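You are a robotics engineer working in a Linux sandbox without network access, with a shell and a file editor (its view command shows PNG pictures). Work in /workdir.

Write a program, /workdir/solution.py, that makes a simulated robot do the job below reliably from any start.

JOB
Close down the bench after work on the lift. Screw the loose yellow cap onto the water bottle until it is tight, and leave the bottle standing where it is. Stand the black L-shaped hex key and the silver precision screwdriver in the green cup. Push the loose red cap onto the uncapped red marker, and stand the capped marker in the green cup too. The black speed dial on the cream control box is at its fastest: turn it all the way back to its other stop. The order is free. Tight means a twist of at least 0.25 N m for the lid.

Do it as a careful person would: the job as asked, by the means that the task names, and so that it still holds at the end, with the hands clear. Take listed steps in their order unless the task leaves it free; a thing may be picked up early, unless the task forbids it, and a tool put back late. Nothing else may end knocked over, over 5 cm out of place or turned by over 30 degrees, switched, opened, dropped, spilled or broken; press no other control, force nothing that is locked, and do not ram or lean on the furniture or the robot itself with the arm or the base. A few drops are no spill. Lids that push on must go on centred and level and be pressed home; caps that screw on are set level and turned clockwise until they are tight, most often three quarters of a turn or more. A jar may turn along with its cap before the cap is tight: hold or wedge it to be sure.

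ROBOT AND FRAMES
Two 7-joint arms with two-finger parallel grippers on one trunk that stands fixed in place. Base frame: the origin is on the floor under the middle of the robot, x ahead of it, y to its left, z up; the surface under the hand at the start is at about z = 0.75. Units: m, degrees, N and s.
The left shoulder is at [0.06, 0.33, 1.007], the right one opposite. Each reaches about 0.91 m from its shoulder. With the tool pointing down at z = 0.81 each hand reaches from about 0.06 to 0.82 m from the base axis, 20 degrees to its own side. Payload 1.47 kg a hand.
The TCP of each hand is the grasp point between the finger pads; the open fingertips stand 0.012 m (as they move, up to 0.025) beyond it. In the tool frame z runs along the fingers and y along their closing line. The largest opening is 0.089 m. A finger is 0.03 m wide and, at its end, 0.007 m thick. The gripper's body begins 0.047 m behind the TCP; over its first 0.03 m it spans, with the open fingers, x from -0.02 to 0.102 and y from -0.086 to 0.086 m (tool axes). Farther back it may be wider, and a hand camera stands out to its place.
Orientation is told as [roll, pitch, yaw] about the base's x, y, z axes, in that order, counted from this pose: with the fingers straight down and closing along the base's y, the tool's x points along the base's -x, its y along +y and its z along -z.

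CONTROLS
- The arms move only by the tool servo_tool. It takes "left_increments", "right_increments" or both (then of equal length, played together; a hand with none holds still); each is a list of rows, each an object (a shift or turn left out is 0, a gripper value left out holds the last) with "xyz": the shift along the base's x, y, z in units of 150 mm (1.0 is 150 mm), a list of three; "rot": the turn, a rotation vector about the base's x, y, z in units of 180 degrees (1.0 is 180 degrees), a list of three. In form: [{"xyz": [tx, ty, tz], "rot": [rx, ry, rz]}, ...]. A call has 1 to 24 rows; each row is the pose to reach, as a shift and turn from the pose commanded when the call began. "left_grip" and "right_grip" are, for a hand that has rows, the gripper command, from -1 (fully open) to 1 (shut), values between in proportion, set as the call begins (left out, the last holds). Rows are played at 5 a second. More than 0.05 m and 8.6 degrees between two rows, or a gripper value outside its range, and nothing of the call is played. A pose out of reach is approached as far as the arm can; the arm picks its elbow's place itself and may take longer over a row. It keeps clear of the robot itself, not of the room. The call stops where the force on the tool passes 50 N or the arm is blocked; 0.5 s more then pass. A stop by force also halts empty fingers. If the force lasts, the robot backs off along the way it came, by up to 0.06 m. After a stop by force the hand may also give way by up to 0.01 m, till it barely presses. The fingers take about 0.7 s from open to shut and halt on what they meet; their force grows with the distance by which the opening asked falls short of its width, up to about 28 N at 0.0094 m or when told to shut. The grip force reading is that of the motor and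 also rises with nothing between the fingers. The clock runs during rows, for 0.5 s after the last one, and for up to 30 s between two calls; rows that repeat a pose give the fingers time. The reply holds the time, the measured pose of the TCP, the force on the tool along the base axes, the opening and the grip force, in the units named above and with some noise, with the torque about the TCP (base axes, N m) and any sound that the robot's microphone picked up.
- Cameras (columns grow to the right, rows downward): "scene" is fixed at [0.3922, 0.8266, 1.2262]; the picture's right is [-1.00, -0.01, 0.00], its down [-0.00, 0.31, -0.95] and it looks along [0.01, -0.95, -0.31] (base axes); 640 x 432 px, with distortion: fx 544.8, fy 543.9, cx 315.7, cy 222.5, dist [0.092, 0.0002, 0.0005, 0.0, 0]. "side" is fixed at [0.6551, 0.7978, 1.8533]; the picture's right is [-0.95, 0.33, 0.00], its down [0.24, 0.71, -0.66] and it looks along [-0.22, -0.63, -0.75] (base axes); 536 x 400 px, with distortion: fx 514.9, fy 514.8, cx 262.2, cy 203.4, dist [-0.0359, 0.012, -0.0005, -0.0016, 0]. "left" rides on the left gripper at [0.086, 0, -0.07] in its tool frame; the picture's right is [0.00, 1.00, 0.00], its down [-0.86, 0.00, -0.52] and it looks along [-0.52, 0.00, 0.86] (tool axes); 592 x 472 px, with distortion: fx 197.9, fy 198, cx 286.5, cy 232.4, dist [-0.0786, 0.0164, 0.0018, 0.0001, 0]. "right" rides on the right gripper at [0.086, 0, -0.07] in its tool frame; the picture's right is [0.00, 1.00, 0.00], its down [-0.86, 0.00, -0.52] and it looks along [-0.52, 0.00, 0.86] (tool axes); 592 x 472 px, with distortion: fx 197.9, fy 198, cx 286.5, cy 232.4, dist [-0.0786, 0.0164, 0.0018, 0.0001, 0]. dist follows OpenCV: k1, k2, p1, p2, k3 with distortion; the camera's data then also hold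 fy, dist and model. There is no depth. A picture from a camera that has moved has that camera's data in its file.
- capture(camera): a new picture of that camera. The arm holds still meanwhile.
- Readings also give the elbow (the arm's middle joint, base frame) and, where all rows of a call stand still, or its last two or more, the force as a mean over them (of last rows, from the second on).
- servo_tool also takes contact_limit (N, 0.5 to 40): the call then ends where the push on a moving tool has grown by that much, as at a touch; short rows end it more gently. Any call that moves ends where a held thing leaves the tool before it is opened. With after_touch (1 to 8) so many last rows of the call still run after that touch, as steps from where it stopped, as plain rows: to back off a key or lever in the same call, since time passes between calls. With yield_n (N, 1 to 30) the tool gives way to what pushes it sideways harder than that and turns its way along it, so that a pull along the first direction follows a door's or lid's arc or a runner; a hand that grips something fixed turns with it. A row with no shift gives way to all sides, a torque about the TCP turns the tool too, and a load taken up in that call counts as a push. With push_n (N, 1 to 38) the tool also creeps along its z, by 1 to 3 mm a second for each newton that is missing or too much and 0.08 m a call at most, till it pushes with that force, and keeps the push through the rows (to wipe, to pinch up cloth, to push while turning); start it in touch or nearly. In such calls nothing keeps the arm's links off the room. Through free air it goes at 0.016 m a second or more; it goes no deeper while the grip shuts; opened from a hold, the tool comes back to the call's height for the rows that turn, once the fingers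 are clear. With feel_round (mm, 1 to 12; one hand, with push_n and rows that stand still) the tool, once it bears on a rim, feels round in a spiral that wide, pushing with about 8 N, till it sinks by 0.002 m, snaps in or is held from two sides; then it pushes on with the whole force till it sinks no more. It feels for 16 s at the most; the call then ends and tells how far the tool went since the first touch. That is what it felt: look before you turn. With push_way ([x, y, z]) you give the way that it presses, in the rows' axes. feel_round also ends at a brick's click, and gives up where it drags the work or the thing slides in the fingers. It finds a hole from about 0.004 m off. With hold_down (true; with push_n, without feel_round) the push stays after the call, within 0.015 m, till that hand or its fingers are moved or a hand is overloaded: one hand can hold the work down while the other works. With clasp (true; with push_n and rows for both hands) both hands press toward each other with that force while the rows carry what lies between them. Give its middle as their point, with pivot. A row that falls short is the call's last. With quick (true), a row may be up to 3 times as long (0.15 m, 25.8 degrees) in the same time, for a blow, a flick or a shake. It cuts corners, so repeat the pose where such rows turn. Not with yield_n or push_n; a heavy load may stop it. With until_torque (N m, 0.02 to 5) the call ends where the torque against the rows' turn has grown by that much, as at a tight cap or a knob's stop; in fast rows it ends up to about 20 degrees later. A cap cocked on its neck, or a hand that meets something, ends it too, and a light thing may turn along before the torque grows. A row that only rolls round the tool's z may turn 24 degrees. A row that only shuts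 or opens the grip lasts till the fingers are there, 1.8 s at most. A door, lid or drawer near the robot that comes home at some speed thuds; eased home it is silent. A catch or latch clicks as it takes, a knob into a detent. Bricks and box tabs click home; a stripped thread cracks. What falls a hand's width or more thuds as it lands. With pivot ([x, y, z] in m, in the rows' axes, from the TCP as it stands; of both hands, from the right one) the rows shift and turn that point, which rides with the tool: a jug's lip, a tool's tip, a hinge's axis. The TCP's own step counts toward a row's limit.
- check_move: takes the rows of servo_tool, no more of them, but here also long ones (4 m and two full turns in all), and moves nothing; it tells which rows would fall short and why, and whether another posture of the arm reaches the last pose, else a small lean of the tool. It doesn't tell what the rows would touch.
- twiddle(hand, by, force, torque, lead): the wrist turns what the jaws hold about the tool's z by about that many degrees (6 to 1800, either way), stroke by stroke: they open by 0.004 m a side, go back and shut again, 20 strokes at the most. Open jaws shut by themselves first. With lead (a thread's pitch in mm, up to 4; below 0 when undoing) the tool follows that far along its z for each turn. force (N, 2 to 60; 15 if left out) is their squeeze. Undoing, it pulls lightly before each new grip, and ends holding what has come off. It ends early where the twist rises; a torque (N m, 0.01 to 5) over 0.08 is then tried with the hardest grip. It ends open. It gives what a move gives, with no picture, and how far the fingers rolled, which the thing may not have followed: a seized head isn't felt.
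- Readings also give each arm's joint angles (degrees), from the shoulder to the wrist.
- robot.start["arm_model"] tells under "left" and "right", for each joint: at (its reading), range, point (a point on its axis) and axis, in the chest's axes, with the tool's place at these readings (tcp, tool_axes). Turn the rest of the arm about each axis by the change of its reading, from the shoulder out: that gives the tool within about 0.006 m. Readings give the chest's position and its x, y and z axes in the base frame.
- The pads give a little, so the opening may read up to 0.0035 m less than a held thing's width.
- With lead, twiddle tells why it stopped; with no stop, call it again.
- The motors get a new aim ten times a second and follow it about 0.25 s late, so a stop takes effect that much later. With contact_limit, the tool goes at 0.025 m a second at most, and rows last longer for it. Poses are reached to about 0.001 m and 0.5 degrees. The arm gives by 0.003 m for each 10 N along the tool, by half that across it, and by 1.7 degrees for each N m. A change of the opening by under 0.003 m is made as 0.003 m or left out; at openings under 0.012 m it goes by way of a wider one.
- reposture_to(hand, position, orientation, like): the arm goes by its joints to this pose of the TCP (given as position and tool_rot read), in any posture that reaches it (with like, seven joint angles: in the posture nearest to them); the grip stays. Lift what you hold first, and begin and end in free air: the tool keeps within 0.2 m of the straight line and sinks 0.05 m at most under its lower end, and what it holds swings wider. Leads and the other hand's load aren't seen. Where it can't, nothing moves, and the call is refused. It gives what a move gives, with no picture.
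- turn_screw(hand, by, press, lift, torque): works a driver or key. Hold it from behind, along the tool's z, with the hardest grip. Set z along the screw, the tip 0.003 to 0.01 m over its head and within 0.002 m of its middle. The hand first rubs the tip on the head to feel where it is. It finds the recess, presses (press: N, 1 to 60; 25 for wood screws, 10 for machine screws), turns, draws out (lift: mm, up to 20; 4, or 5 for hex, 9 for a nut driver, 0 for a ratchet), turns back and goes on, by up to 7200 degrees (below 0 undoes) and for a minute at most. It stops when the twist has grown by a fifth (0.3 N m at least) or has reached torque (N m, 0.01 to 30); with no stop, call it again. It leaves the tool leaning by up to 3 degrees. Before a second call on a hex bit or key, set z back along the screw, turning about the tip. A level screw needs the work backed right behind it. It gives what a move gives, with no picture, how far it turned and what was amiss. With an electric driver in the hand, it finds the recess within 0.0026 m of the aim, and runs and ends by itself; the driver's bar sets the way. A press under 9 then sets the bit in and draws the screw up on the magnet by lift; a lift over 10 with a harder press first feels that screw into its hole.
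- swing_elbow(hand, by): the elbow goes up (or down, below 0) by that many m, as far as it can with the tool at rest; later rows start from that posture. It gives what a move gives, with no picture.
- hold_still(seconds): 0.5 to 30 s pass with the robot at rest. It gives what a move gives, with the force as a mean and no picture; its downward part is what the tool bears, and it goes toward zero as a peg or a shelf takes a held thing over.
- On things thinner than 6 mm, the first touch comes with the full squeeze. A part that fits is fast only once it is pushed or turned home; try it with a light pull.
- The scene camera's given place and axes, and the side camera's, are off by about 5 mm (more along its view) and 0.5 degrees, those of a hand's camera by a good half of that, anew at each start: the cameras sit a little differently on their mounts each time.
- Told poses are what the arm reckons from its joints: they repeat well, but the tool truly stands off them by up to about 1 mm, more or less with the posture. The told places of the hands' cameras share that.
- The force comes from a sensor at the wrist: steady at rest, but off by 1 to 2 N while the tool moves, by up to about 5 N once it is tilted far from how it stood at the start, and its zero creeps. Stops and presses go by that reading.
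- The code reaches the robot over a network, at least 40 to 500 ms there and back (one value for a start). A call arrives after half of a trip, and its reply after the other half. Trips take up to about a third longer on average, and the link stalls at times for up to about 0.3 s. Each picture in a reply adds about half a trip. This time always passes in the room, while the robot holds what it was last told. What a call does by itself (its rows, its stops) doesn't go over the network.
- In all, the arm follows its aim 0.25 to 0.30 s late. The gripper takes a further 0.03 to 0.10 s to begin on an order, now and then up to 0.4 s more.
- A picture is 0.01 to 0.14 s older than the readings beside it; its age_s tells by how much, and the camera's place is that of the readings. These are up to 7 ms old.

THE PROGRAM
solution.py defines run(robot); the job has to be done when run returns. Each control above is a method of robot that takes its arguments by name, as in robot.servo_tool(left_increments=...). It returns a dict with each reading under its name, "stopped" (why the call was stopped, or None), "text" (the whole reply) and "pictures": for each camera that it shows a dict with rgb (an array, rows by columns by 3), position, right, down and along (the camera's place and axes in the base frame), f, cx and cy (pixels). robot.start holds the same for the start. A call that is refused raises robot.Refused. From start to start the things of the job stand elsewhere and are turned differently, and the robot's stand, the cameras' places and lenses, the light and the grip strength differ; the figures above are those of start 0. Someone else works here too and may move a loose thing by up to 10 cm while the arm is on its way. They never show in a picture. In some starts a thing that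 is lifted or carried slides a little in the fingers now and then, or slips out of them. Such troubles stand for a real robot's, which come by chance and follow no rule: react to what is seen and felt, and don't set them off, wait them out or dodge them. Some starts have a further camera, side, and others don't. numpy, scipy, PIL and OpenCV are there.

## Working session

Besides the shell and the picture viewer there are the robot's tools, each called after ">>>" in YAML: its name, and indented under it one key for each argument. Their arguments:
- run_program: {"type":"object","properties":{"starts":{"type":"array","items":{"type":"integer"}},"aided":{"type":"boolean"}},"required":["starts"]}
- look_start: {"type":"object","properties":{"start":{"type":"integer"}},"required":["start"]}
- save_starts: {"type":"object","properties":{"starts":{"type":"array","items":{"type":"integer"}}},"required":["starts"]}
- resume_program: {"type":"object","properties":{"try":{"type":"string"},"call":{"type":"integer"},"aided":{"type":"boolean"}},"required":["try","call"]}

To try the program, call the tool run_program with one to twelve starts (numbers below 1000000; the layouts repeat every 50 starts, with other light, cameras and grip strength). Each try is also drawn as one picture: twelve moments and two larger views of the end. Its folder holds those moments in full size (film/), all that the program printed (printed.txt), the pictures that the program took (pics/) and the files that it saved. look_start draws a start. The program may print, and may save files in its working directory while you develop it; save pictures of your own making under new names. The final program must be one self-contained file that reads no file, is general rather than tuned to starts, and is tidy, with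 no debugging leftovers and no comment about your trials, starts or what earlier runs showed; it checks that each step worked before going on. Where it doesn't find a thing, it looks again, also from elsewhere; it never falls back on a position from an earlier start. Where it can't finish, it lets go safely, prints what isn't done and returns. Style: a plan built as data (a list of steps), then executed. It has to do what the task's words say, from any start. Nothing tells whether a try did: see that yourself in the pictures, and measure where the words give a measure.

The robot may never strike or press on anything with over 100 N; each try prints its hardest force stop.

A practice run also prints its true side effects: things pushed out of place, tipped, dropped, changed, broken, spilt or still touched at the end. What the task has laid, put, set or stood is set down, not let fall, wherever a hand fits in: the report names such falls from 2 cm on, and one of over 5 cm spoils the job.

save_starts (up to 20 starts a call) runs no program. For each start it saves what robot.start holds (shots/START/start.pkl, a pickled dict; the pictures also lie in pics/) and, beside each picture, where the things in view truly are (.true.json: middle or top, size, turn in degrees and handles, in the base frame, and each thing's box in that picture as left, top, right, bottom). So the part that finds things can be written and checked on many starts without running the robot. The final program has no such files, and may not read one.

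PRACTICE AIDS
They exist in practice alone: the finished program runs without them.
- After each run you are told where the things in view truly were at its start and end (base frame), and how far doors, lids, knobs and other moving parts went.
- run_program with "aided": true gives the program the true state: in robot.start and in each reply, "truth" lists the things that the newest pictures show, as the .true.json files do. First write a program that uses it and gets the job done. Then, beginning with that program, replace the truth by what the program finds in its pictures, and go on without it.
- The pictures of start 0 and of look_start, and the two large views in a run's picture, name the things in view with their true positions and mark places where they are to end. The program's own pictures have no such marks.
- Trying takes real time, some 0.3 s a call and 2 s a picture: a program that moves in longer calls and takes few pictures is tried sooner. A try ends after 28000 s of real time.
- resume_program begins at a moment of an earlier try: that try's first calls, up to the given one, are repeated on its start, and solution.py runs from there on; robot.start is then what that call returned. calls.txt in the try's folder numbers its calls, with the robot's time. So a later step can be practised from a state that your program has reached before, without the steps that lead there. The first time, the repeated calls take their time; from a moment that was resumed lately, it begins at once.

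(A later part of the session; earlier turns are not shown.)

```bash
cd /workdir; sed -n 283,416p src/g_job.py
```

```text
            merits[usable] += space.merits(shifted(paths[usable, k], rise * Z), 0.003) / 6
        best = best_first(merits, 6)
        return paths[best], merits[best], rolls[best]

    def read_dial(self, hand):
        """Looks at the box from where the hand is; False if it is not where it was or the dial can't be read."""
        last, view = self.things["box"], self.look(hand)
        box = self.refit("box", [view])
        angle = None if box is None else dial_angle(box, view)
        self.dial = self.dial if angle is None else angle
        return angle is not None and np.linalg.norm((box - last)[:3, 3]) < 0.012

    def turn_dial(self):
        for _ in range(4):
            last = self.locate("box")
            hand, (paths, _, rolls) = max(((hand, self.dial_strokes(hand)) for hand in HANDS),
                                          key=lambda choice: max(choice[1][1], default=-np.inf))
            self.make_way(OTHER[hand], last[:3, 3])
            k = self.go(hand, shifted(paths[:, 0], 0.04 * Z), 0.03,
                        lambda k: np.array([*paths[k], shifted(paths[k, -1], 0.04 * Z)]))
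            if k is None:
                break
            planned = self.dial
            if not self.read_dial(hand) or abs(self.dial - planned) > 10:
                continue
            path, roll = self.things["box"] @ np.linalg.inv(last) @ paths[k], np.radians(rolls[k])
            self.line(hand, shifted(path[0], 0.02 * Z), 0.02)
            if not self.line(hand, path[0], step=0.003, contact_limit=3.0):
                self.fingers(hand, DIAL_WIDTH * np.cos(roll) + 0.011 * np.sin(roll) + 0.0015)
                self.play(hand, path[1:], until_torque=0.3)
                self.release(hand, 0.011)
            self.shift(hand, 0.04 * Z)
            self.fingers(hand, 0.04)
            if self.read_dial(hand) and self.dial > DIAL_SWING - 7:
                return
        raise Trouble("the dial did not get to its slow stop")

    # ---- the marker

    def meetings(self, marker_hand, cap_hand, count=2500):
        """Poses of the two hands, low over bare bench, with the cap home on the marker; the best first."""
        grips = [np.linalg.inv(self.held[hand][1]) for hand in (marker_hand, cap_hand)]
        side, rise, spin, askew = self.random.uniform((15, 5, -180, -25), (165, 70, 180, 25), (count, 4)).T
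        axes = (turn(Z, side * SIDE[cap_hand]) @ turn(Y, -rise))[:, :3, 0]
        points = self.random.uniform((0.42, -0.28, 0.86), (0.62, 0.28, 1.1), (count, 3))
        joint = frame(points, axes, X)
        cameras = [bearing(at(grip, self.mounts[marker_hand][:3, 3])) for grip in grips]
        quarter = cameras[0] - cameras[1] + self.random.choice((-90.0, 90.0), count) + askew
        markers = joint @ turn(Z, spin) @ pose(-BARREL_END * Z) @ grips[0]
        caps = joint @ turn(Z, spin + quarter) @ grips[1]
        merits = -0.02 * abs(askew) - 8 * points[:, 2] - 1.5 * markers[:, 2, 2] - 2 * (inset(self.top, points) < 0.14)
        for name in set(TALL) & set(self.things):
            merits += 15 * np.minimum(np.linalg.norm((points - self.things[name][:3, 3])[:, :2], axis=1), 0.13)
        for hand, poses in ((marker_hand, markers), (marker_hand, markers @ pose(-0.06 * Z)), (cap_hand, caps),
                            (cap_hand, caps @ pose(-0.06 * Z)), (cap_hand, shifted(caps, 0.05 * axes)),
                            (cap_hand, shifted(caps, -GIVE * axes))):
            usable = np.isfinite(merits)
            merits[usable] += self.space(hand, [OTHER[hand], "marker", "cap"]).merits(poses[usable], 0.035) * 0.5
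        best = best_first(merits, 60)
        if len(best):
            arms = [np.concatenate([moved_spheres(poses[best], gripper_spheres(WIDTHS["cap"])),
                                    self.rig.arms[hand].link_spheres(self.rig.arms[hand].solve(poses[best])[0])], 1)
                    for hand, poses in ((marker_hand, markers), (cap_hand, caps))]
            room = least_gap(*arms)
            merits[best] += np.where(room > 0.008, 100 * np.minimum(room, 0.025), -np.inf)
        best = best[best_first(merits[best], 5)]
        return markers[best], caps[best], axes[best]

    def look_at_cap(self, marker_hand, cap_hand, afresh):
        """The poses of marker and cap. Each hand's view tells how far the cap's mouth is beside the marker's neck."""
        views = [self.look(marker_hand), self.look(cap_hand)]
        for hand, name in ((marker_hand, "marker"), (cap_hand, "cap")):
            clear = self.without_others(views, name)
            if afresh or match_of(SHAPES[name], self.carried(hand), clear) < 0.6:
                if self.refit_load(hand, views) < 0.7 * SHAPES[name].least_match:
                    raise Trouble(f"the {name} is not to be seen in the hand")
        marker, cap = self.carried(marker_hand), self.carried(cap_hand)
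        asides = np.array([unit(np.cross(marker[:3, 2], cap[:3, 3] - view.camera[:3, 3])) for view in views])
        offsets = [(seen_aside(view, cap, (0.002, 0.008), PEN_RADIUS, aside),
                    seen_aside(view, marker, (0.096, 0.106), NECK_RADIUS, aside)) for view, aside in zip(views, asides)]
        offsets = [0.0 if None in pair else pair[0] - pair[1] for pair in offsets]
        return marker, shifted(cap, np.linalg.pinv(asides, 0.2) @ offsets)

    def can_push(self, hand, start, stroke):
        """Whether the cap's hand and arm keep clear on the stroke home, on past it, and as they draw back after it."""
        home = shifted(start, stroke)
        path = np.array([*between(start, shifted(home, GIVE * unit(stroke)), 0.018), home @ pose(-0.06 * Z)])
        space = self.space(hand, [OTHER[hand], "marker"])
        return (space.hand_gaps(np.array([start, *path])).min() > 0.008
                and space.passage(self.rig.joints(hand), start[None], path) is not None
                and self.space(hand, ["marker"], loaded=False).hand_gaps(home) > 0.0)

    def aim_cap(self, marker_hand, cap_hand):
        """Holds the cap in line with the marker, its mouth a little before the tip."""
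        for looks in range(6):
            marker, cap = self.look_at_cap(marker_hand, cap_hand, afresh=looks == 0)
            aimed = frame(at(marker, (0, 0, MARKER_LENGTH + 0.007)), marker[:3, 2], cap[:3, 0])
            goal = aimed @ np.linalg.inv(cap) @ self.rig.pose(cap_hand)
            if not self.can_push(cap_hand, goal, at(marker, (0, 0, BARREL_END)) - aimed[:3, 3]):
                raise Trouble("as they now sit in the fingers, cap and marker can't meet here")
            self.line(cap_hand, goal, step=0.01)
            if looks and np.linalg.norm(np.cross((aimed - cap)[:3, 3], marker[:3, 2])) < 0.0007:
                break

    def cap_gap(self, marker_hand, cap_hand):
        """How far the cap has yet to go."""
        return (np.linalg.inv(self.carried(marker_hand)) @ self.carried(cap_hand))[2, 3] - BARREL_END

    def push_cap(self, marker_hand, cap_hand, feel):
        """Slides the cap over the neck, feeling for it if so told, and presses it; True if it has gone home."""
        way = -self.carried(marker_hand)[:3, 2]
        self.rig.heard = ""
        self.shift(cap_hand, (self.cap_gap(marker_hand, cap_hand) + 0.003) * way, step=0.002, contact_limit=4.0)
        if feel and self.cap_gap(marker_hand, cap_hand) > 0.013:
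            self.press(cap_hand, way, 8.0, feel_round=3.0)
        if self.cap_gap(marker_hand, cap_hand) > 0.013:
            return False
        for force in (22.0, 32.0):
            if "snap" not in self.rig.heard:
                self.press(cap_hand, way, force, rows=10)
        self.press(cap_hand, way, 4.0, rows=6)
        if "snap" not in self.rig.heard:
            self.look_at_cap(marker_hand, cap_hand, afresh=True)
        return "snap" in self.rig.heard or self.cap_gap(marker_hand, cap_hand) < 0.0

    def take_marker_and_cap(self):
        """Gives the hands that hold them. One that is hard to get at is taken first, while the other hand can help."""
        places = {name: self.poses()[name] if self.carrier(name) else self.locate(name) for name in ("marker", "cap")}
        nearer = "left" if places["cap"][1, 3] > places["marker"][1, 3] else "right"
        ease = {(name, hand): self.ease(name, hand) for name in places for hand in HANDS}
        cap_hand = max(HANDS, key=lambda hand: ease["cap", hand] + ease["marker", OTHER[hand]] + 0.3 * (hand == nearer))
        for name, hand in sorted((("marker", OTHER[cap_hand]), ("cap", cap_hand)), key=ease.get):
            if not self.carrier(name):
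                self.take(name, [hand])
```

```bash
cd /workdir; W=170 dev/L 049_start205 "lifted inward .4[0-9][0-9],2" 26; echo; W=170 dev/L 049_start175 "stand_in_cup capped" 40; echo; W=150 dev/L 049_start200 "push_cap" 60
```

```text
206  405  lifted inward [444,210,869]
215  426  load marker match 0.77 at [491,211,888] err [0.7,0.8,1] dyaw -7.7 grip [-44.8,1.2,9] [0.97,-0.01,0.23]
215  426  load cap match 0.84 at [516,317,910] err [1.1,-0.6,0.3] dyaw -132.8 grip [-0.5,0.3,48.6] [0.08,-0,-1]
215  426  cap in marker frame [0.2,0.7,147.9] [-0.09,0.03,0.996]
215  426  TROUBLE as they now sit in the fingers,cap and marker cant meet here
215  426 recover
215  426 cap_marker
222  445  load marker match 0.84 at [611,-209,969] err [0.4,0.6,1] dyaw -30.3 grip [-45.1,0.2,9] [0.97,-0,0.24]
222  445  load cap match 0.86 at [634,-102,990] err [0.2,-3,0.2] dyaw 14.0 grip [-0.9,0.1,49.9] [-0,-0,-1]
222  445  cap in marker frame [-0.9,0.8,147.8] [-0.067,0.023,0.997]
225  447  cap in marker frame [0.3,-0.6,124.9] [-0.001,0.001,1]
228  448  cap in marker frame [0.1,0.6,125.3] [-0.001,0.001,1]
229  450  push_cap right left
229  450  gap 36.2
230  455  gap -0.9
231  458  . l 10 rows {push_n: 22,push_way: [-0.19,-0.97,-0.17]} -> [626.8,-150.2,979] op 18.1 F [0.4,19.1,4.3] M [0.11,-0.06,-0.1] None snap []
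232  460  . l 6 rows {push_n: 4,push_way: [-0.19,-0.97,-0.17]} -> [625.7,-140,980.9] op 18.1 F [-0.2,7.1,1.9] M [0.28,-0.14,0.21] 
232  460  keep_capped_marker right left
234  460  load marker match 0.79 at [612,-215,968] err [0.7,0.5,1.4] dyaw -28.8 grip [-44.8,0.1,10.8] [0.98,-0,0.2]
234  460  load cap match 0.69 at [621,-168,976] err [0.3,-3.9,0.1] dyaw 16.4 grip [-1.6,-0,51.6] [0.03,0,-1]
236  465 stand_in_cup capped marker
236  465  aim_over_cup left
246  489  load capped marker match 0.64 at [548,108,1000] err [-0.1,-0.1,-0.6] tilt 7/7 grip [1.1,0.2,137.9] [-0.01,-0,-1]
246  489  refit cup at [570,99,800] err [-0.4,-0.9,0] tilt 0/0
251  502  . l 14 rows {cl: 2.0} -> [545.9,105.9,894.1] op 18.1 F [-0.3,0.2,0.3] M [-0.02,-0.02,0] ST11 the force  []
254  507  check_in_cup capped marker left

253  550 stand_in_cup capped marker
253  550  aim_over_cup left
265  574  load capped marker match 0.76 at [573,172,998] err [0.9,0.6,0.2] tilt 6/6 grip [-0.5,-0.5,135.4] [0.01,0.01,-1]
265  574  refit cup at [598,184,800] err [2.5,-0.7,0] tilt 0/0
274  595  load capped marker match 0.57 at [572,173,997] err [-0.1,0.4,0.4] tilt 5/5 grip [-2.6,-0.3,134.9] [0.02,0,-1]
274  595  refit cup at [599,185,800] err [2.5,0.3,0] tilt 0/0
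283  618  load capped marker match 0.81 at [579,164,997] err [0.9,0.3,1.2] tilt 6/6 grip [-1.6,0.7,134.2] [0.02,-0,-1]
283  618  refit cup at [599,185,800] err [2.8,0.2,0] tilt 0/0
291  634  load capped marker match 0.82 at [582,164,998] err [0.6,0.2,1.7] tilt 5/5 grip [-2,0.4,133.8] [0.03,-0,-1]
291  634  refit cup at [599,185,800] err [3.2,0.1,0] tilt 0/0
291  634  TROUBLE could not take aim at the cup
291  634 recover
291  634 stand_in_cup capped marker
291  634  aim_over_cup left
302  654  load capped marker match 0.63 at [575,171,996] err [0.8,1.4,1.4] tilt 5/6 grip [-1.5,-1.1,134.3] [0.02,0.01,-1]
302  654  refit cup at [597,185,800] err [1.2,-0.2,0] tilt 0/0
307  668  . l 14 rows {cl: 2.0} -> [573.7,170.3,889.5] op 17.7 F [-0.3,0.3,0.4] M [-0.03,-0.07,-0.01] ST11 the force  []
310  672  check_in_cup capped marker left
316  685  refit cup at [596,185,800] err [0.5,0.1,0] tilt 0/0
316  685  in cup capped marker sure 0.74 at [587,180,812] err [2.5,4,-0.6] tilt 3/0
316  685  in cup screwdriver sure 0.65 at [590,206,839] err [1.6,-0.5,2.4] tilt 7/86
316  685  in cup key sure 0.36 at [610,178,800] err [1.4,1.2,-0.7] tilt 9/101
316  685 withdraw
318  692 END wall 984 cpu 115

215  459  push_cap right left
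215  459  gap 36.1
216  462  . l 21 rows {cl: 4.0} -> [500.6,198.7,945.5] op 19.7 F [0.3,1.6,1] M [0.2,-0.05,0.03] ST14 the force  []
216  462  gap 17.2
216  462  gap 17.2
219  464  load marker match 0.81 at [484,105,933] err [-0.2,1.3,0.7] dyaw -11.2 grip [-42.6,-0.4,11.6] [0.98,0,0.19]
219  464  load cap match 0.81 at [500,198,947] err [-0.8,-0.4,0.9] dyaw 175.9 grip [-1.1,-0.7,49.1] [0.01,0,-1]
219  464  cap in marker frame [-0.4,2.6,130.8] [0,0.005,1]
222  466  cap in marker frame [0.9,-0.8,124.4] [0,0.005,1]
225  468  cap in marker frame [-0.7,-0.3,125.2] [0.005,-0.001,1]
228  470  cap in marker frame [0.4,0,124.8] [-0.004,-0.006,1]
229  473  push_cap right left
229  473  gap 35.8
230  476  . l 21 rows {cl: 4.0} -> [501.4,196.2,944.1] op 19.7 F [0.4,1.6,0.8] M [0.21,-0.05,0.04] ST14 the force  []
230  476  gap 16.9
231  494  . l 1 rows {push_n: 8,push_way: [-0.19,-0.97,-0.11],feel_round: 3.0} -> [501.6,190.7,941.3] op 19.7 F [1.2,8.8,2.4] M [0.2,-0.05,0.05] 
231  494  gap 16.5
231  494  gap 16.5
234  495  load marker match 0.81 at [484,103,932] err [0.2,1.2,0.5] dyaw -10.4 grip [-42.4,-0.3,11.4] [0.98,0,0.19]
234  495  load cap match 0.80 at [500,185,942] err [-0.7,-0.9,0.6] dyaw 175.8 grip [-0.7,-0.7,48.7] [0.01,0,-1]
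234  495  cap in marker frame [-0.4,-0.9,120.1] [-0.004,0.016,1]
237  498  cap in marker frame [-0,-0.5,125.6] [0.001,0.005,1]
238  500  push_cap right left
238  500  gap 35.8
239  503  . l 21 rows {cl: 4.0} -> [502.3,194.4,941.9] op 19.7 F [0.3,1.7,1] M [0.19,-0.05,0.05] ST14 the force  []
239  503  gap 16.8
240  521  . l 1 rows {push_n: 8,push_way: [-0.2,-0.97,-0.1],feel_round: 3.0} -> [500.9,189.7,942.8] op 19.7 F [2.8,9.2,0.6] M [0.31,-0.08,0.07] 
240  521  gap 16.8
240  521  gap 16.8
243  522  load marker match 0.81 at [485,101,931] err [0.7,1.2,1] dyaw -10.7 grip [-42.3,-0.4,11.3] [0.98,0,0.19]
243  522  load cap match 0.81 at [499,184,943] err [-1,-0.3,0.4] dyaw 176.3 grip [-0.8,-0.6,49.2] [0,-0,-1]
243  522  cap in marker frame [0.7,2.6,120.5] [-0.002,0.005,1]
246  525  cap in marker frame [-0.4,0.5,124.3] [0.003,-0.006,1]
247  527  push_cap right left
247  527  gap 35.8
248  532  gap -1.3
248  532  gap -1.3
249  535  . l 10 rows {push_n: 22,push_way: [-0.2,-0.97,-0.1]} -> [499.7,165.8,935.7] op 19.7 F [7,19.5,-1] M [0.37,-0.08,0.11] None snap []
250  537  . l 6 rows {push_n: 4,push_way: [-0.2,-0.97,-0.1]} -> [499.3,172.9,938.2] op 19.7 F [2.2,6.1,0.7] M [0.43,-0.1,0.32] 
250  537  keep_capped_marker right left
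252  537  load marker match 0.80 at [485,99,930] err [0.2,1.6,1.2] dyaw -9.7 grip [-42.3,-0.4,12.8] [0.99,0.01,0.16]
252  537  load cap match 0.59 at [494,147,936] err [-1,-1.9,0.8] dyaw 175.7 grip [-0.1,-0.6,49.5] [-0.01,-0.01,-1]
254  542 stand_in_cup capped marker
254  542  aim_over_cup left
268  573  load capped marker match 0.53 at [433,12,1001] err [0,0.8,0.1] tilt 5/6 grip [-0.9,1.2,137.1] [0.01,-0.02,-1]
268  573  refit cup at [439,-17,800] err [0,1.1,0] tilt 0/0
273  587  . l 14 rows {cl: 2.0} -> [433,10.3,891.1] op 19.7 F [0.1,0.8,1.4] M [-0.09,0.04,0.01] ST12 the force  []
276  592  check_in_cup capped marker left
282  604  refit cup at [438,-18,800] err [-0.5,-0.4,0] tilt 0/0
282  604  in cup capped marker sure 0.78 at [438,-8,812] err [2.3,0.4,-0.7] tilt 3/0
282  604  in cup screwdriver sure 0.57 at [434,-40,840] err [1.9,-0.2,-1.4] tilt 3/79
282  604  in cup key sure 0.24 at [436,-37,800] err [-3.9,-4.9,-0.3] tilt 15/76
282  604 withdraw
285  614 END wall 860 cpu 78
```

```bash
cd /workdir && cat build.sh && ./build.sh && wc solution.py && awk 'length>120{print FILENAME": "FNR": "length}' solution.py; tail -5 dev/f1.txt; pgrep -af fake.py
```

```text
#!/bin/bash
# build.sh [dev]
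cd /workdir; cat src/[a-z]_*.py > solution.py; [ "$1" = dev ] && cat dev/debug.py >> solution.py; python -c "import ast;ast.parse(open('solution.py').read())"
  2431  15493 133422 solution.py
        SHORT right [-34. -14.  63. 141.  16.  35.  16.] ['cap_marker', 'go', '<genexpr>', 'travel', 'play', 'play']
18 25s 133c 1368r 2j lid:r0/27 in-33 hold:l-98 + dial:l23,8 dial:r27,0 key:l36/4 in-8 cup:l46/7 scre:r35/36 in+13 cup:r49/8 mark:r6/37 in+14 cap:l0/17 in+13 cup:l7/14
19 59s 145c 1430r 3j lid:r0/40 in-33 hold:l-92 + dial:l25,16 dial:r41,10 key:l39/27 SLID key:l46/25 in-15 cup:l27/9 scre:l18/38 in+13 cup:l63/5 mark:r9/38 in+13 cap:l0/33 in+12 cup:l5/14
20 44s 133c 1308r 4j lid:r0/40 in-33 hold:l-157 + dial:l21,6 dial:r34,0 key:l45/32 in-22 cup:l36/9 scre:r32/37 in+13 cup:r49/9 mark:r8/38 in+13 cap:l0/40 in+13 cup:l4/14
21 43s 159c 1576r 1j lid:r0/40 in-33 hold:l-117 + dial:l21,6 dial:r34,0 key:l46/31 SLID key:l46/15 in-17 cup:l30/8 scre:r38/25 in-14 cup:r42/9 mark:l11/6 in-9 RELAY mark:r5/37 in-21 cap:l0/40 in+13 cup:l6/14
```

```bash
cd /workdir && kill 19309; sed -n 1,480p solution.py
```

```text
"""Closes down the bench: caps the bottle and the marker, fills the cup, turns the dial back."""
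import copy
import itertools
from dataclasses import dataclass

import cv2
import numpy as np
from scipy import ndimage
from scipy.linalg import block_diag
from scipy.optimize import least_squares
from scipy.spatial import cKDTree
from scipy.spatial.transform import Rotation

HANDS = ("left", "right")
OTHER = {"left": "right", "right": "left"}
SIDE = {"left": 1.0, "right": -1.0}
X, Y, Z = np.eye(3)
TABLE = 0.75
FULL_OPEN = 0.089


class Trouble(Exception):
    """A step did not work; the plan may try it again."""


# ---------------------------------------------------------------- poses (4 x 4, often stacked)

def unit(v):
    v = np.asarray(v, float)
    return v / np.maximum(np.linalg.norm(v, axis=-1, keepdims=True), 1e-12)


def heading(degrees):
    a = np.radians(degrees)
    return np.stack([np.cos(a), np.sin(a), np.zeros_like(a)], -1)


def bearing(v):
    return np.degrees(np.arctan2(v[..., 1], v[..., 0]))


def pose(position=(0.0, 0.0, 0.0), rotation=np.eye(3)):
    position, rotation = np.asarray(position, float), np.asarray(rotation, float)
    T = np.zeros(np.broadcast_shapes(position.shape[:-1], rotation.shape[:-2]) + (4, 4))
    T[..., :3, :3], T[..., :3, 3], T[..., 3, 3] = rotation, position, 1.0
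    return T


def turn(axis, degrees):
    vector = np.radians(np.asarray(degrees, float))[..., None] * np.asarray(axis, float)
    return pose(rotation=Rotation.from_rotvec(vector.reshape(-1, 3)).as_matrix().reshape(vector.shape + (3,)))


def frame(origin, z, x):
    """The pose at origin with its z axis along z and its x axis as near to x as can be."""
    z, x = np.broadcast_arrays(unit(z), np.asarray(x, float))
    y = unit(np.cross(z, x))
    return pose(origin, np.stack([np.cross(y, z), y, z], -1))


def shifted(T, by):
    return pose(by) @ T


def turned(T, point, axis, degrees):
    return pose(point) @ turn(axis, degrees) @ pose(-np.asarray(point)) @ T


def apply(T, points):
    return np.asarray(points, float) @ np.swapaxes(T[..., :3, :3], -1, -2) + T[..., None, :3, 3]


def at(T, point):
    return T[..., :3, :3] @ np.asarray(point, float) + T[..., :3, 3]


def difference(A, B):
    """The shift and the rotation vector that lead from pose A to pose B."""
    spin = B[..., :3, :3] @ np.swapaxes(A[..., :3, :3], -1, -2)
    return B[..., :3, 3] - A[..., :3, 3], Rotation.from_matrix(spin).as_rotvec()


def between(A, B, step=0.04, angle=7.5):
    """Evenly spaced poses from A (left out) to B."""
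    shift, spin = difference(A, B)
    n = int(max(1, np.ceil(np.linalg.norm(shift) / step), np.ceil(np.degrees(np.linalg.norm(spin)) / angle)))
    part = np.arange(1, n + 1)[:, None] / n
    return pose(A[:3, 3] + part * shift, Rotation.from_rotvec(part * spin).as_matrix() @ A[:3, :3])


FINGERS_DOWN = np.diag([-1.0, 1.0, -1.0])


def reading_to_pose(position, angles):
    return pose(position, Rotation.from_euler("xyz", angles, degrees=True).as_matrix() @ FINGERS_DOWN)


def pose_to_reading(T):
    angles = Rotation.from_matrix(T[:3, :3] @ FINGERS_DOWN).as_euler("xyz", degrees=True)
    return T[:3, 3].tolist(), angles.tolist()


def tool(position, camera_side, lean=0.0):
    """A tool pose with its camera toward that bearing and its fingers leaning that far toward it."""
    return pose(position) @ turn(Z, camera_side) @ turn(Y, -np.asarray(lean, float)) @ frame([0, 0, 0], -Z, X)


# ---------------------------------------------------------------- the robot's shape and reach

def fingertip(opening):
    """How far the fingertips stand beyond the TCP; the linkage swings them out as it shuts."""
    return np.sqrt(0.055 ** 2 - (opening / 2 - 0.009) ** 2) - 0.0299


def finger_corners(opening):
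    return np.array([(x, s * (opening / 2 + y), fingertip(opening))
                     for x in (-0.015, 0.015) for s in (-1, 1) for y in (0.0, 0.007)])


def gripper_spheres(opening):
    """Spheres (x, y, z, radius) in the tool frame that fill the hand."""
    tip, half = fingertip(opening), opening / 2
    spheres = [(0.088, 0, -0.078, 0.023), (0.06, 0, -0.105, 0.013), (-0.048, 0, -0.105, 0.024),
               (0, 0, -0.069, 0.025), (0, 0, -0.165, 0.047), (0, 0, -0.205, 0.045), (0, 0, -0.247, 0.05)]
    for s in (-1, 1):
        for x in (-0.011, 0.0, 0.011):
            spheres += [(x, s * (half + 0.0035), tip - 0.004, 0.0045), (x, s * (half + 0.005), tip - 0.016, 0.006),
                        (x, s * (half + 0.006), tip - 0.03, 0.007)]
        spheres += [(0, s * (half + 0.006), tip - 0.046, 0.013), (0, s * (half + 0.029), tip - 0.063, 0.012),
                    (0, s * (half / 2 + 0.036), tip / 2 - 0.076, 0.012), (0, s * 0.03, -0.069, 0.025),
                    (0, s * 0.02, -0.095, 0.034), (0, s * 0.011, -0.127, 0.04)]
    return np.array(spheres)


def moved_spheres(T, spheres):
    centres = apply(T, spheres[:, :3])
    return np.concatenate([centres, np.broadcast_to(spheres[:, 3:], centres.shape[:-1] + (1,))], -1)


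# Spheres that fill the right arm with all joints at zero: the carrying joint, the place from the shoulder, the radius.
ARM_SPHERES = np.array([
    (4, -0.025, 0.03, 0.635, 0.048), (4, -0.025, -0.01, 0.635, 0.048), (4, -0.025, -0.052, 0.635, 0.048),
    (4, -0.025, -0.058, 0.585, 0.042), (4, -0.025, -0.052, 0.535, 0.042), (4, -0.025, -0.012, 0.495, 0.049),
    (3, -0.025, 0.0, 0.45, 0.054), (3, -0.025, -0.008, 0.4, 0.057), (3, -0.015, -0.055, 0.36, 0.054),
    (3, 0.02, -0.075, 0.325, 0.054), (3, 0.052, -0.078, 0.293, 0.056), (2, 0.052, -0.03, 0.293, 0.055),
    (2, 0.052, 0.02, 0.293, 0.055), (2, 0.025, 0.02, 0.245, 0.056), (2, 0.0, 0.0, 0.2, 0.058),
    (1, 0.0, 0.03, 0.15, 0.058), (1, 0.0, 0.08, 0.1, 0.058), (1, 0.0, 0.08, 0.04, 0.06)])


class Arm:
    """Kinematics of one arm; joint vectors are in radians and come in stacks."""

    def __init__(self, start, hand):
        model = start["arm_model"][hand]
        chest = np.array(start["chest position"])
        self.zero = np.radians(model["at"])
        self.low, self.high = np.radians(model["range"]).T
        self.points = np.array(model["point"]) + chest
        self.axes = unit(model["axis"])
        self.cross = np.array([np.cross(np.eye(3), axis) for axis in self.axes])
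        self.tcp = frame(np.array(model["tcp"]) + chest, model["tool_axes"][2], model["tool_axes"][0])
        self.shoulder = self.points[0]
        self.roll = np.sign(self.axes[6] @ self.tcp[:3, 2])         # which way the last joint turns the tool
        self.carriers = ARM_SPHERES[:, 0].astype(int)
        self.flesh = np.linalg.inv(self.motions(np.zeros((1, 7)))[0, self.carriers]) @ pose(
            self.shoulder + ARM_SPHERES[:, 1:4] * (1, -SIDE[hand], 1))

    def motions(self, q):
        """How the link after each joint has moved from where it was at the start."""
        R, t = np.broadcast_to(np.eye(3), (len(q), 3, 3)), np.zeros((len(q), 3))
        turns, shifts = [], []
        for point, K, angle in zip(self.points, self.cross, (q - self.zero).T[..., None, None]):
            moved = R @ point + t
            R = R @ (np.eye(3) + np.sin(angle) * K + (1 - np.cos(angle)) * (K @ K))
            t = moved - R @ point
            turns.append(R)
            shifts.append(t)
        return np.swapaxes(pose(shifts, turns), 0, 1)

    def forward(self, q):
        """The tool poses, and a point on and the direction of each joint's axis."""
        links = self.motions(q)
        points, axes = (np.einsum("njab,jb->nja", links[..., :3, :3], v) for v in (self.points, self.axes))
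        return links[:, -1] @ self.tcp, points + links[..., :3, 3], axes

    def approach(self, q, goals, rounds):
        """Least-norm steps toward the goals, as the servo takes them; also gives what is left."""
        for k in range(rounds + 1):
            T, points, axes = self.forward(q)
            shift, spin = difference(T, goals)
            error = np.hstack([shift, 0.3 * spin])
            if k < rounds:
                J = np.concatenate([np.cross(axes, T[:, None, :3, 3] - points), 0.3 * axes], 2)
                gram = np.swapaxes(J, 1, 2) @ J + 2e-4 * np.eye(6)
                step = (J @ np.linalg.solve(gram, error[..., None]))[..., 0]
                q = q + step * np.minimum(1.0, 0.35 / np.maximum(np.abs(step).max(1, keepdims=True), 1e-9))
        return q, np.linalg.norm(error, axis=1)

    def solve(self, goals):
        """Elbow-up postures for the goals, and how comfortable they are (below zero: not usable)."""
        wrist = goals[:, :3, 3] - 0.25 * goals[:, :3, 2] - self.shoulder
        q = np.tile(np.radians([0.0, 0, 0, 110, 0, 70, 0]), (len(goals), 1))
        q[:, 0] = np.arctan2(wrist[:, 1], wrist[:, 0]) * self.axes[0, 2]
        for _ in range(3):
            T, _, axes = self.forward(q)
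            x, want = T[:, :3, 0], goals[:, :3, 0]
            q[:, 6] += np.arctan2(np.sum(np.cross(x, want) * axes[:, 6], 1), np.sum(x * want, 1))
            q, error = self.approach(q, goals, 6)
        q[:, 6] = (q[:, 6] + np.pi) % (2 * np.pi) - np.pi
        return q, np.where(error < 0.001, self.comfort(q), -1.0)

    def comfort(self, q):
        """The least angle left to a joint's end, or to an elbow or wrist that is straight or folded up."""
        low = np.maximum(self.low + np.radians(5), np.radians([-180, -180, -180, 32, -180, 8, -180]))
        high = np.minimum(self.high - np.radians(5), np.radians([180, 180, 180, 160, 180, 140, 180]))
        return np.minimum(q - low, high - q).min(-1)

    def follow(self, q, path):
        """The postures that the servo passes along a path from q, or None if it would not get through."""
        postures, q = [], q[None]
        for goal in path:
            q, error = self.approach(q, goal[None], 2)
            if error[0] > 0.001:
                q, error = self.approach(q, goal[None], 6)
            if error[0] > 0.002 or np.minimum(q - self.low, self.high - q).min() < np.radians(3):
                return None
            postures.append(q[0])
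        return np.array(postures)

    def link_spheres(self, q):
        """Spheres round the wrist, the forearm and the upper arm."""
        spheres = (self.motions(q)[:, self.carriers] @ self.flesh)[..., 3]
        spheres[..., 3] = ARM_SPHERES[:, 4]
        return spheres


# ---------------------------------------------------------------- what the things look like

@dataclass
class Part:
    """A convex piece of a thing: its colour cue, the points of its outline and spheres that fill it."""
    cue: str
    outline: np.ndarray
    spheres: np.ndarray


def drum(cue, low, high, radius, top_radius=None, place=np.eye(4), hollow=False):
    top_radius = radius if top_radius is None else top_radius
    circle = heading(np.arange(0.0, 360.0, 15.0 if radius < 0.02 else 7.5))
    rings = np.linspace((low, radius), (high, top_radius), 2 + int((high - low) / 0.005))
    wall = circle * rings[:, None, 1:] + Z * rings[:, None, :1]
    if hollow:
        spheres = np.pad(wall.reshape(-1, 3), ((0, 0), (0, 1)))
    elif radius < 0.01:
        inset = np.minimum(rings[:, 1] * 0.8, (high - low) / 2)
        spheres = np.pad(np.stack([np.clip(rings[:, 0], low + inset, high - inset), rings[:, 1]], 1), ((0, 0), (2, 0)))
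    else:
        spheres = np.pad(np.concatenate([wall[:, ::2] * (k, k, 1) for k in (0.3, 0.65, 1.0)], 1).reshape(-1, 3),
                         ((0, 0), (0, 1)))
    return Part(cue, apply(place, wall[[0, -1]].reshape(-1, 3)), moved_spheres(place, spheres))


def block(cue, xs, ys, zs):
    lattice = [np.linspace(a, b, 2 + int((b - a) / 0.007)) for a, b in (xs, ys, zs)]
    return Part(cue, np.array(list(itertools.product(xs, ys, zs))), np.array(list(itertools.product(*lattice, [0.0]))))


@dataclass
class Shape:
    """A thing in its own frame, z along its axis.

    Parts without a cue are solid but are not compared; where a clear or glossy part is, the picture tells nothing.
    """
    parts: list
    rests: list                 # the poses in which it can rest on the bench at the origin
    least_match: float = 0.5
    least_first_match: float = 0.0      # where it was not known to be
    round: bool = True
    telltale: object = None     # the pieces of it without which it is something else
    bands: tuple = ()           # the stretches of its axis on which it is dark all round

    def __post_init__(self):
        self.outline = np.concatenate([part.outline for part in self.parts])
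        self.spheres = np.concatenate([part.spheres for part in self.parts])
        self.middle = (self.outline.min(0) + self.outline.max(0)) / 2
        self.cues = sorted({part.cue for part in self.parts} - {"", "clear"})

    def has_heading(self, T):
        return not self.round or bool(abs(T[2, 2]) < 0.9)


def lying(radius, side=Y):
    return frame((0, 0, TABLE + radius), X, side)


UPRIGHT = pose((0, 0, TABLE))
CUP_HEIGHT, CUP_FLOOR, CUP_FOOT, CUP_RIM = 0.1, 0.003, 0.027, 0.0365
BOTTLE_RADIUS, BOTTLE_HEIGHT = 0.032, 0.213
LID_RADIUS, LID_HEIGHT, LID_LOOSE, LID_TIGHT = 0.016, 0.013, 0.2065, 0.2035
PEN_RADIUS, NECK_RADIUS, BARREL_END, NECK_END, MARKER_LENGTH, CAP_LENGTH = 0.009, 0.006, 0.089, 0.108, 0.118, 0.046
CAP_END = BARREL_END + CAP_LENGTH
KEY_LENGTH, KEY_ARM, KEY_RADIUS = 0.0925, 0.0335, 0.0028
DRIVER_LENGTH, DRIVER_RADIUS = 0.166, 0.0083
PANEL, KEY_TOP, DIAL_TOP, DIAL_WIDTH, DIAL_SWING = 0.045, 0.0535, 0.065, 0.007, 35.0

BARREL = [drum("red", 0.0, 0.009, PEN_RADIUS), drum("pale", 0.009, 0.059, PEN_RADIUS),
          drum("red", 0.059, 0.064, PEN_RADIUS), drum("pale", 0.064, BARREL_END, PEN_RADIUS)]
NIB = [drum("red", BARREL_END, NECK_END, NECK_RADIUS), drum("red", NECK_END, MARKER_LENGTH, 0.0018)]
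BOTTLE = [drum("", 0.0, 0.135, BOTTLE_RADIUS), drum("", 0.135, 0.196, BOTTLE_RADIUS, 0.013),
          drum("label", 0.02, 0.145, BOTTLE_RADIUS - 0.002)]
NECK = [drum("yellow", 0.1976, 0.2018, 0.0152), drum("clear", 0.2018, BOTTLE_HEIGHT, 0.0135)]
LID = [drum("yellow", 0.0, 0.0105, 0.0157), drum("yellow", 0.0105, LID_HEIGHT, 0.0157, 0.0138)]
DRIVER = [drum("steel", 0.0, 0.005, 0.0045, 0.008), drum("steel", 0.005, 0.0555, DRIVER_RADIUS),
          drum("steel", 0.0555, 0.0645, 0.0077), drum("steel", 0.0645, 0.1215, 0.0075, 0.0062),
          drum("steel", 0.1215, 0.1385, 0.0055, 0.0022), drum("steel", 0.1385, DRIVER_LENGTH, 0.0011)]
STOP_BUTTON = pose((0.0598, 0, 0))

SHAPES = {
    "cup": Shape([drum("green", 0.0, CUP_HEIGHT, CUP_FOOT, CUP_RIM, hollow=True)], [UPRIGHT], 0.5),
    "bottle": Shape(BOTTLE + NECK, [UPRIGHT], 0.22),
    "neck": Shape(NECK, [UPRIGHT], 0.45),
    "closed bottle": Shape(BOTTLE + [drum("yellow", 0.198, LID_TIGHT + LID_HEIGHT, LID_RADIUS)], [UPRIGHT], 0.4),
    "box": Shape([block("", (-0.02, 0.103), (-0.028, 0.148), (0.0, PANEL)),
                  block("", (-0.001, 0.027), (0.113, 0.128), (PANEL, 0.056)),
                  block("", (0.023, 0.041), (0.033, 0.051), (PANEL, KEY_TOP)),
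                  block("yellow", (-0.0063, 0.0117), (0.033, 0.051), (PANEL, KEY_TOP)),
                  block("blue", (-0.0063, 0.0117), (0.0666, 0.0846), (PANEL, KEY_TOP)),
                  block("green", (0.023, 0.041), (0.0666, 0.0846), (PANEL, KEY_TOP)),
                  drum("yellow", PANEL - 0.0005, PANEL, 0.0225, place=STOP_BUTTON),
                  drum("red", PANEL, 0.065, 0.0075, place=STOP_BUTTON),
                  drum("red", 0.065, 0.075, 0.0175, 0.016, place=STOP_BUTTON),
                  drum("", 0.075, 0.082, 0.016, 0.01, place=STOP_BUTTON)], [UPRIGHT], 0.35, round=False),
    "lid": Shape(LID, [UPRIGHT, lying(LID_RADIUS)], least_first_match=0.72),
    "lid in hand": Shape(LID + [drum("clear", LID_HEIGHT - 0.0005, LID_HEIGHT, 0.0138)], []),
    "cap": Shape([drum("red", 0.0, CAP_LENGTH, PEN_RADIUS)], [UPRIGHT, lying(PEN_RADIUS)]),
    "marker": Shape(BARREL + NIB, [lying(PEN_RADIUS)], 0.42),
    "capped marker": Shape(BARREL + [drum("red", BARREL_END, CAP_END, PEN_RADIUS),
                                     drum("clear", CAP_END - 0.0005, CAP_END, PEN_RADIUS)], [lying(PEN_RADIUS)], 0.42),
    "key": Shape([drum("steel", 0.003, KEY_LENGTH, KEY_RADIUS),
                  drum("steel", 0.003, KEY_ARM, KEY_RADIUS, place=turn(Y, 90.0))],
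                 [lying(KEY_RADIUS), lying(KEY_RADIUS, -Y)], 0.55, round=False,
                 telltale=Shape([drum("clear", -0.005, KEY_LENGTH, 0.007),
                                 drum("steel", 0.007, KEY_ARM, KEY_RADIUS, place=turn(Y, 90.0))], [])),
    "screwdriver": Shape(DRIVER, [lying(0.0085)], 0.54, bands=((0.0555, 0.0645), (0.1095, 0.1125), (0.1195, 0.1225)),
                         telltale=Shape([drum("pale", 0.002, 0.0555, 0.0075),
                                         drum("pale", 0.0645, 0.1215, 0.007, 0.006),
                                         drum("pale", 0.1215, 0.1385, 0.0055, 0.0022)], [])),
}


# ---------------------------------------------------------------- pictures

BENCH = (0.2, 0.92, -0.62, 0.62)        # the part of the bench that is searched: x from, to, y from, to
WITHIN_REACH = 0.9                      # from the base axis
WOOD = np.array([1.1, 1.0, 0.78])       # the hue of the bench top, to which each picture is balanced
GREY_CUES = ("pale", "label", "steel", "clutter")
NOISE = 0.6                             # of a cue in one pixel, allowing for the errors that neighbours share


def ramp(value, zero, one):
    return np.clip((value - zero) / (one - zero), 0.0, 1.0).astype(np.float32)


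def disc(size):
    return cv2.getStructuringElement(cv2.MORPH_ELLIPSE, (size, size))


def through_lens(picture, points):
    """Pixels of points that are given in the camera's own axes."""
    depth = np.maximum(points[..., 2], 0.005)
    x, y = np.clip(points[..., 0] / depth, -3, 3), np.clip(points[..., 1] / depth, -3, 3)
    k1, k2, p1, p2, k3 = picture.get("dist", np.zeros(5))
    r2 = x * x + y * y
    radial = 1 + r2 * (k1 + r2 * (k2 + r2 * k3))
    u = x * radial + 2 * p1 * x * y + p2 * (r2 + 2 * x * x)
    v = y * radial + p1 * (r2 + 2 * y * y) + 2 * p2 * x * y
    fx, fy = picture["f"], picture.get("fy", picture["f"])
    return np.stack([fx * u + picture["cx"] - 0.5, fy * v + picture["cy"] - 0.5], -1)


def told_camera(picture):
    return frame(picture["position"], picture["along"], picture["right"])


def sample(image, pixels):
    return ndimage.map_coordinates(image, [pixels[..., 1], pixels[..., 0]], order=1)


def paint(canvas, pixels, value):
    hull = cv2.convexHull(np.round(np.clip(pixels, -4000, 4000) * 16).astype(np.int32))
    cv2.fillConvexPoly(canvas, hull, value, shift=4)


def area_of(pixels):
    return cv2.contourArea(cv2.convexHull(pixels.astype(np.float32)))


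# Edges of a finger's outline: from, to (x, y outward of the pad, z from the tip) and which way is outside.
FINGER_EDGES = np.array([[(0.009, 0.0007, 0), (-0.009, 0.0007, 0), (0, -1, 1)],
                         [(-0.0157, 0.0007, -0.006), (-0.0157, 0.0007, -0.028), (-1, -1, 0)],
                         [(0.016, 0.007, -0.004), (0.016, 0.007, -0.010), (0, 1, 0)],
                         [(0.016, 0.008, -0.021), (0.016, 0.008, -0.032), (0, 1, 0)],
                         [(0.014, 0.0037, 0), (0.014, 0.0057, 0), (0, 0, 1)]])


def find_mount(pictures, mount, opening):
    """Corrects a hand camera's place in the tool frame by where its pictures show the open fingers."""
    start, end, outward = np.swapaxes(FINGER_EDGES, 0, 1)
    edge = np.linspace(start, end, 8) + (0, opening / 2, fingertip(opening))
    points, along, outward = (np.concatenate([a, a * (1, -1, 1)]).reshape(-1, 3)
                              for a in np.broadcast_arrays(edge, unit(end - start), outward))

    def pixels(shift, nudge=0.0):
        return through_lens(pictures[0], (points + nudge - mount[:3, 3] - shift[..., None, :]) @ mount[:3, :3])

    zero = np.zeros(3)
    normal = unit(pixels(zero, 1e-4 * along) - pixels(zero))[:, ::-1] * (1, -1)
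    normal *= np.sign(np.sum(normal * (pixels(zero, 1e-4 * outward) - pixels(zero)), 1))[:, None]
    grey = np.max([picture["rgb"].mean(2) for picture in pictures], 0)
    shifts = np.array(list(itertools.product(np.arange(-0.01, 0.0101, 0.001), repeat=3)))
    tried = pixels(shifts)
    contrast = sample(np.sqrt(grey), tried + 1.5 * normal) - sample(np.sqrt(grey), tried - 1.5 * normal)
    shift = shifts[contrast.sum(1).argmax()]
    across = np.arange(-3, 3.01, 0.25)
    for _ in range(2):
        profile = sample(grey, pixels(shift)[:, None] + across[:, None] * normal[:, None])
        dark, light = profile[:, :3].mean(1, keepdims=True), profile[:, -3:].mean(1, keepdims=True)
        covered = np.clip((light - profile) / np.maximum(light - dark, 1), 0, 1).sum(1, keepdims=True)
        found = pixels(shift) + (across[0] + 0.25 * (covered - 0.5)) * normal
        sharp = (light - dark)[:, 0] > 30
        shift = least_squares(lambda s: np.r_[np.sum((pixels(s) - found) * normal, 1) * sharp / 0.3, s / 0.004],
                              shift, loss="soft_l1", x_scale=1e-3).x
    return shifted(mount, shift)


def gripper_outlines(opening):
    """Convex pieces, in the tool frame, that cover what the hand hides from its own camera."""
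    tip, half = fingertip(opening), opening / 2
    sections = [[(0.0, tip), (0.0085, tip), (0.0085, tip - 0.04), (0.0, tip - 0.04)],
                [(0.008, tip - 0.011), (0.0125, tip - 0.011), (0.0125, tip - 0.04), (0.008, tip - 0.04)],
                [(-0.003, tip - 0.04), (0.015, tip - 0.036), (0.043, tip - 0.06), (0.06 - half, -0.09),
                 (0.01 - half, -0.055)]]
    pieces = [np.array([(x, s * (half + y), z) for x in (-width, width) for y, z in section])
              for s in (-1, 1) for section, width in zip(sections, (0.016, 0.01, 0.0155))]
    return pieces + [np.array([(x, s * 0.053, z) for s in (-1, 1) for x, z in
                               ((-0.02, -0.046), (0.023, -0.046), (0.034, -0.08), (0.04, -0.11), (-0.02, -0.11))])]


class View:
    """One picture with its camera's pose, its colour cues and the pixels in which they can be trusted."""

    def __init__(self, picture, camera, wood=WOOD, other_arm=()):
        self.picture, self.camera, self.inverse = picture, camera, np.linalg.inv(camera)
        self.rgb = picture["rgb"].astype(np.float32)
        self.unique, self.seen, self.backed = np.ones((3,) + self.rgb.shape[:2], np.uint8)
        self.wood, self.other_arm, self.maps = wood, other_arm, None

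    def project(self, points):
        return through_lens(self.picture, points @ self.inverse[:3, :3].T + self.inverse[:3, 3])

    def depth(self, points):
        return (points - self.camera[:3, 3]) @ self.camera[:3, 2]

    def cover(self, pieces):
        mask = np.zeros_like(self.seen)
        for piece in pieces:
            if self.depth(piece).max() > 0.01:
                paint(mask, self.project(piece), 1)
        return mask

    def hiding(self, alike=(), before=(), behind=()):
        """A copy of this view that allows for pieces like the thing sought, before it or behind it.

        A colour counts even where it may be hidden, but its absence does not; what is behind spoils only grey cues.
        """
        view = copy.copy(self)
        alike, before, behind = (1 - cv2.dilate(self.cover(pieces), np.ones((5, 5), np.uint8))
                                 for pieces in (alike, before, behind))
        view.unique, view.seen, view.backed = self.unique & alike, self.seen & alike & before, self.backed & behind
        return view
```

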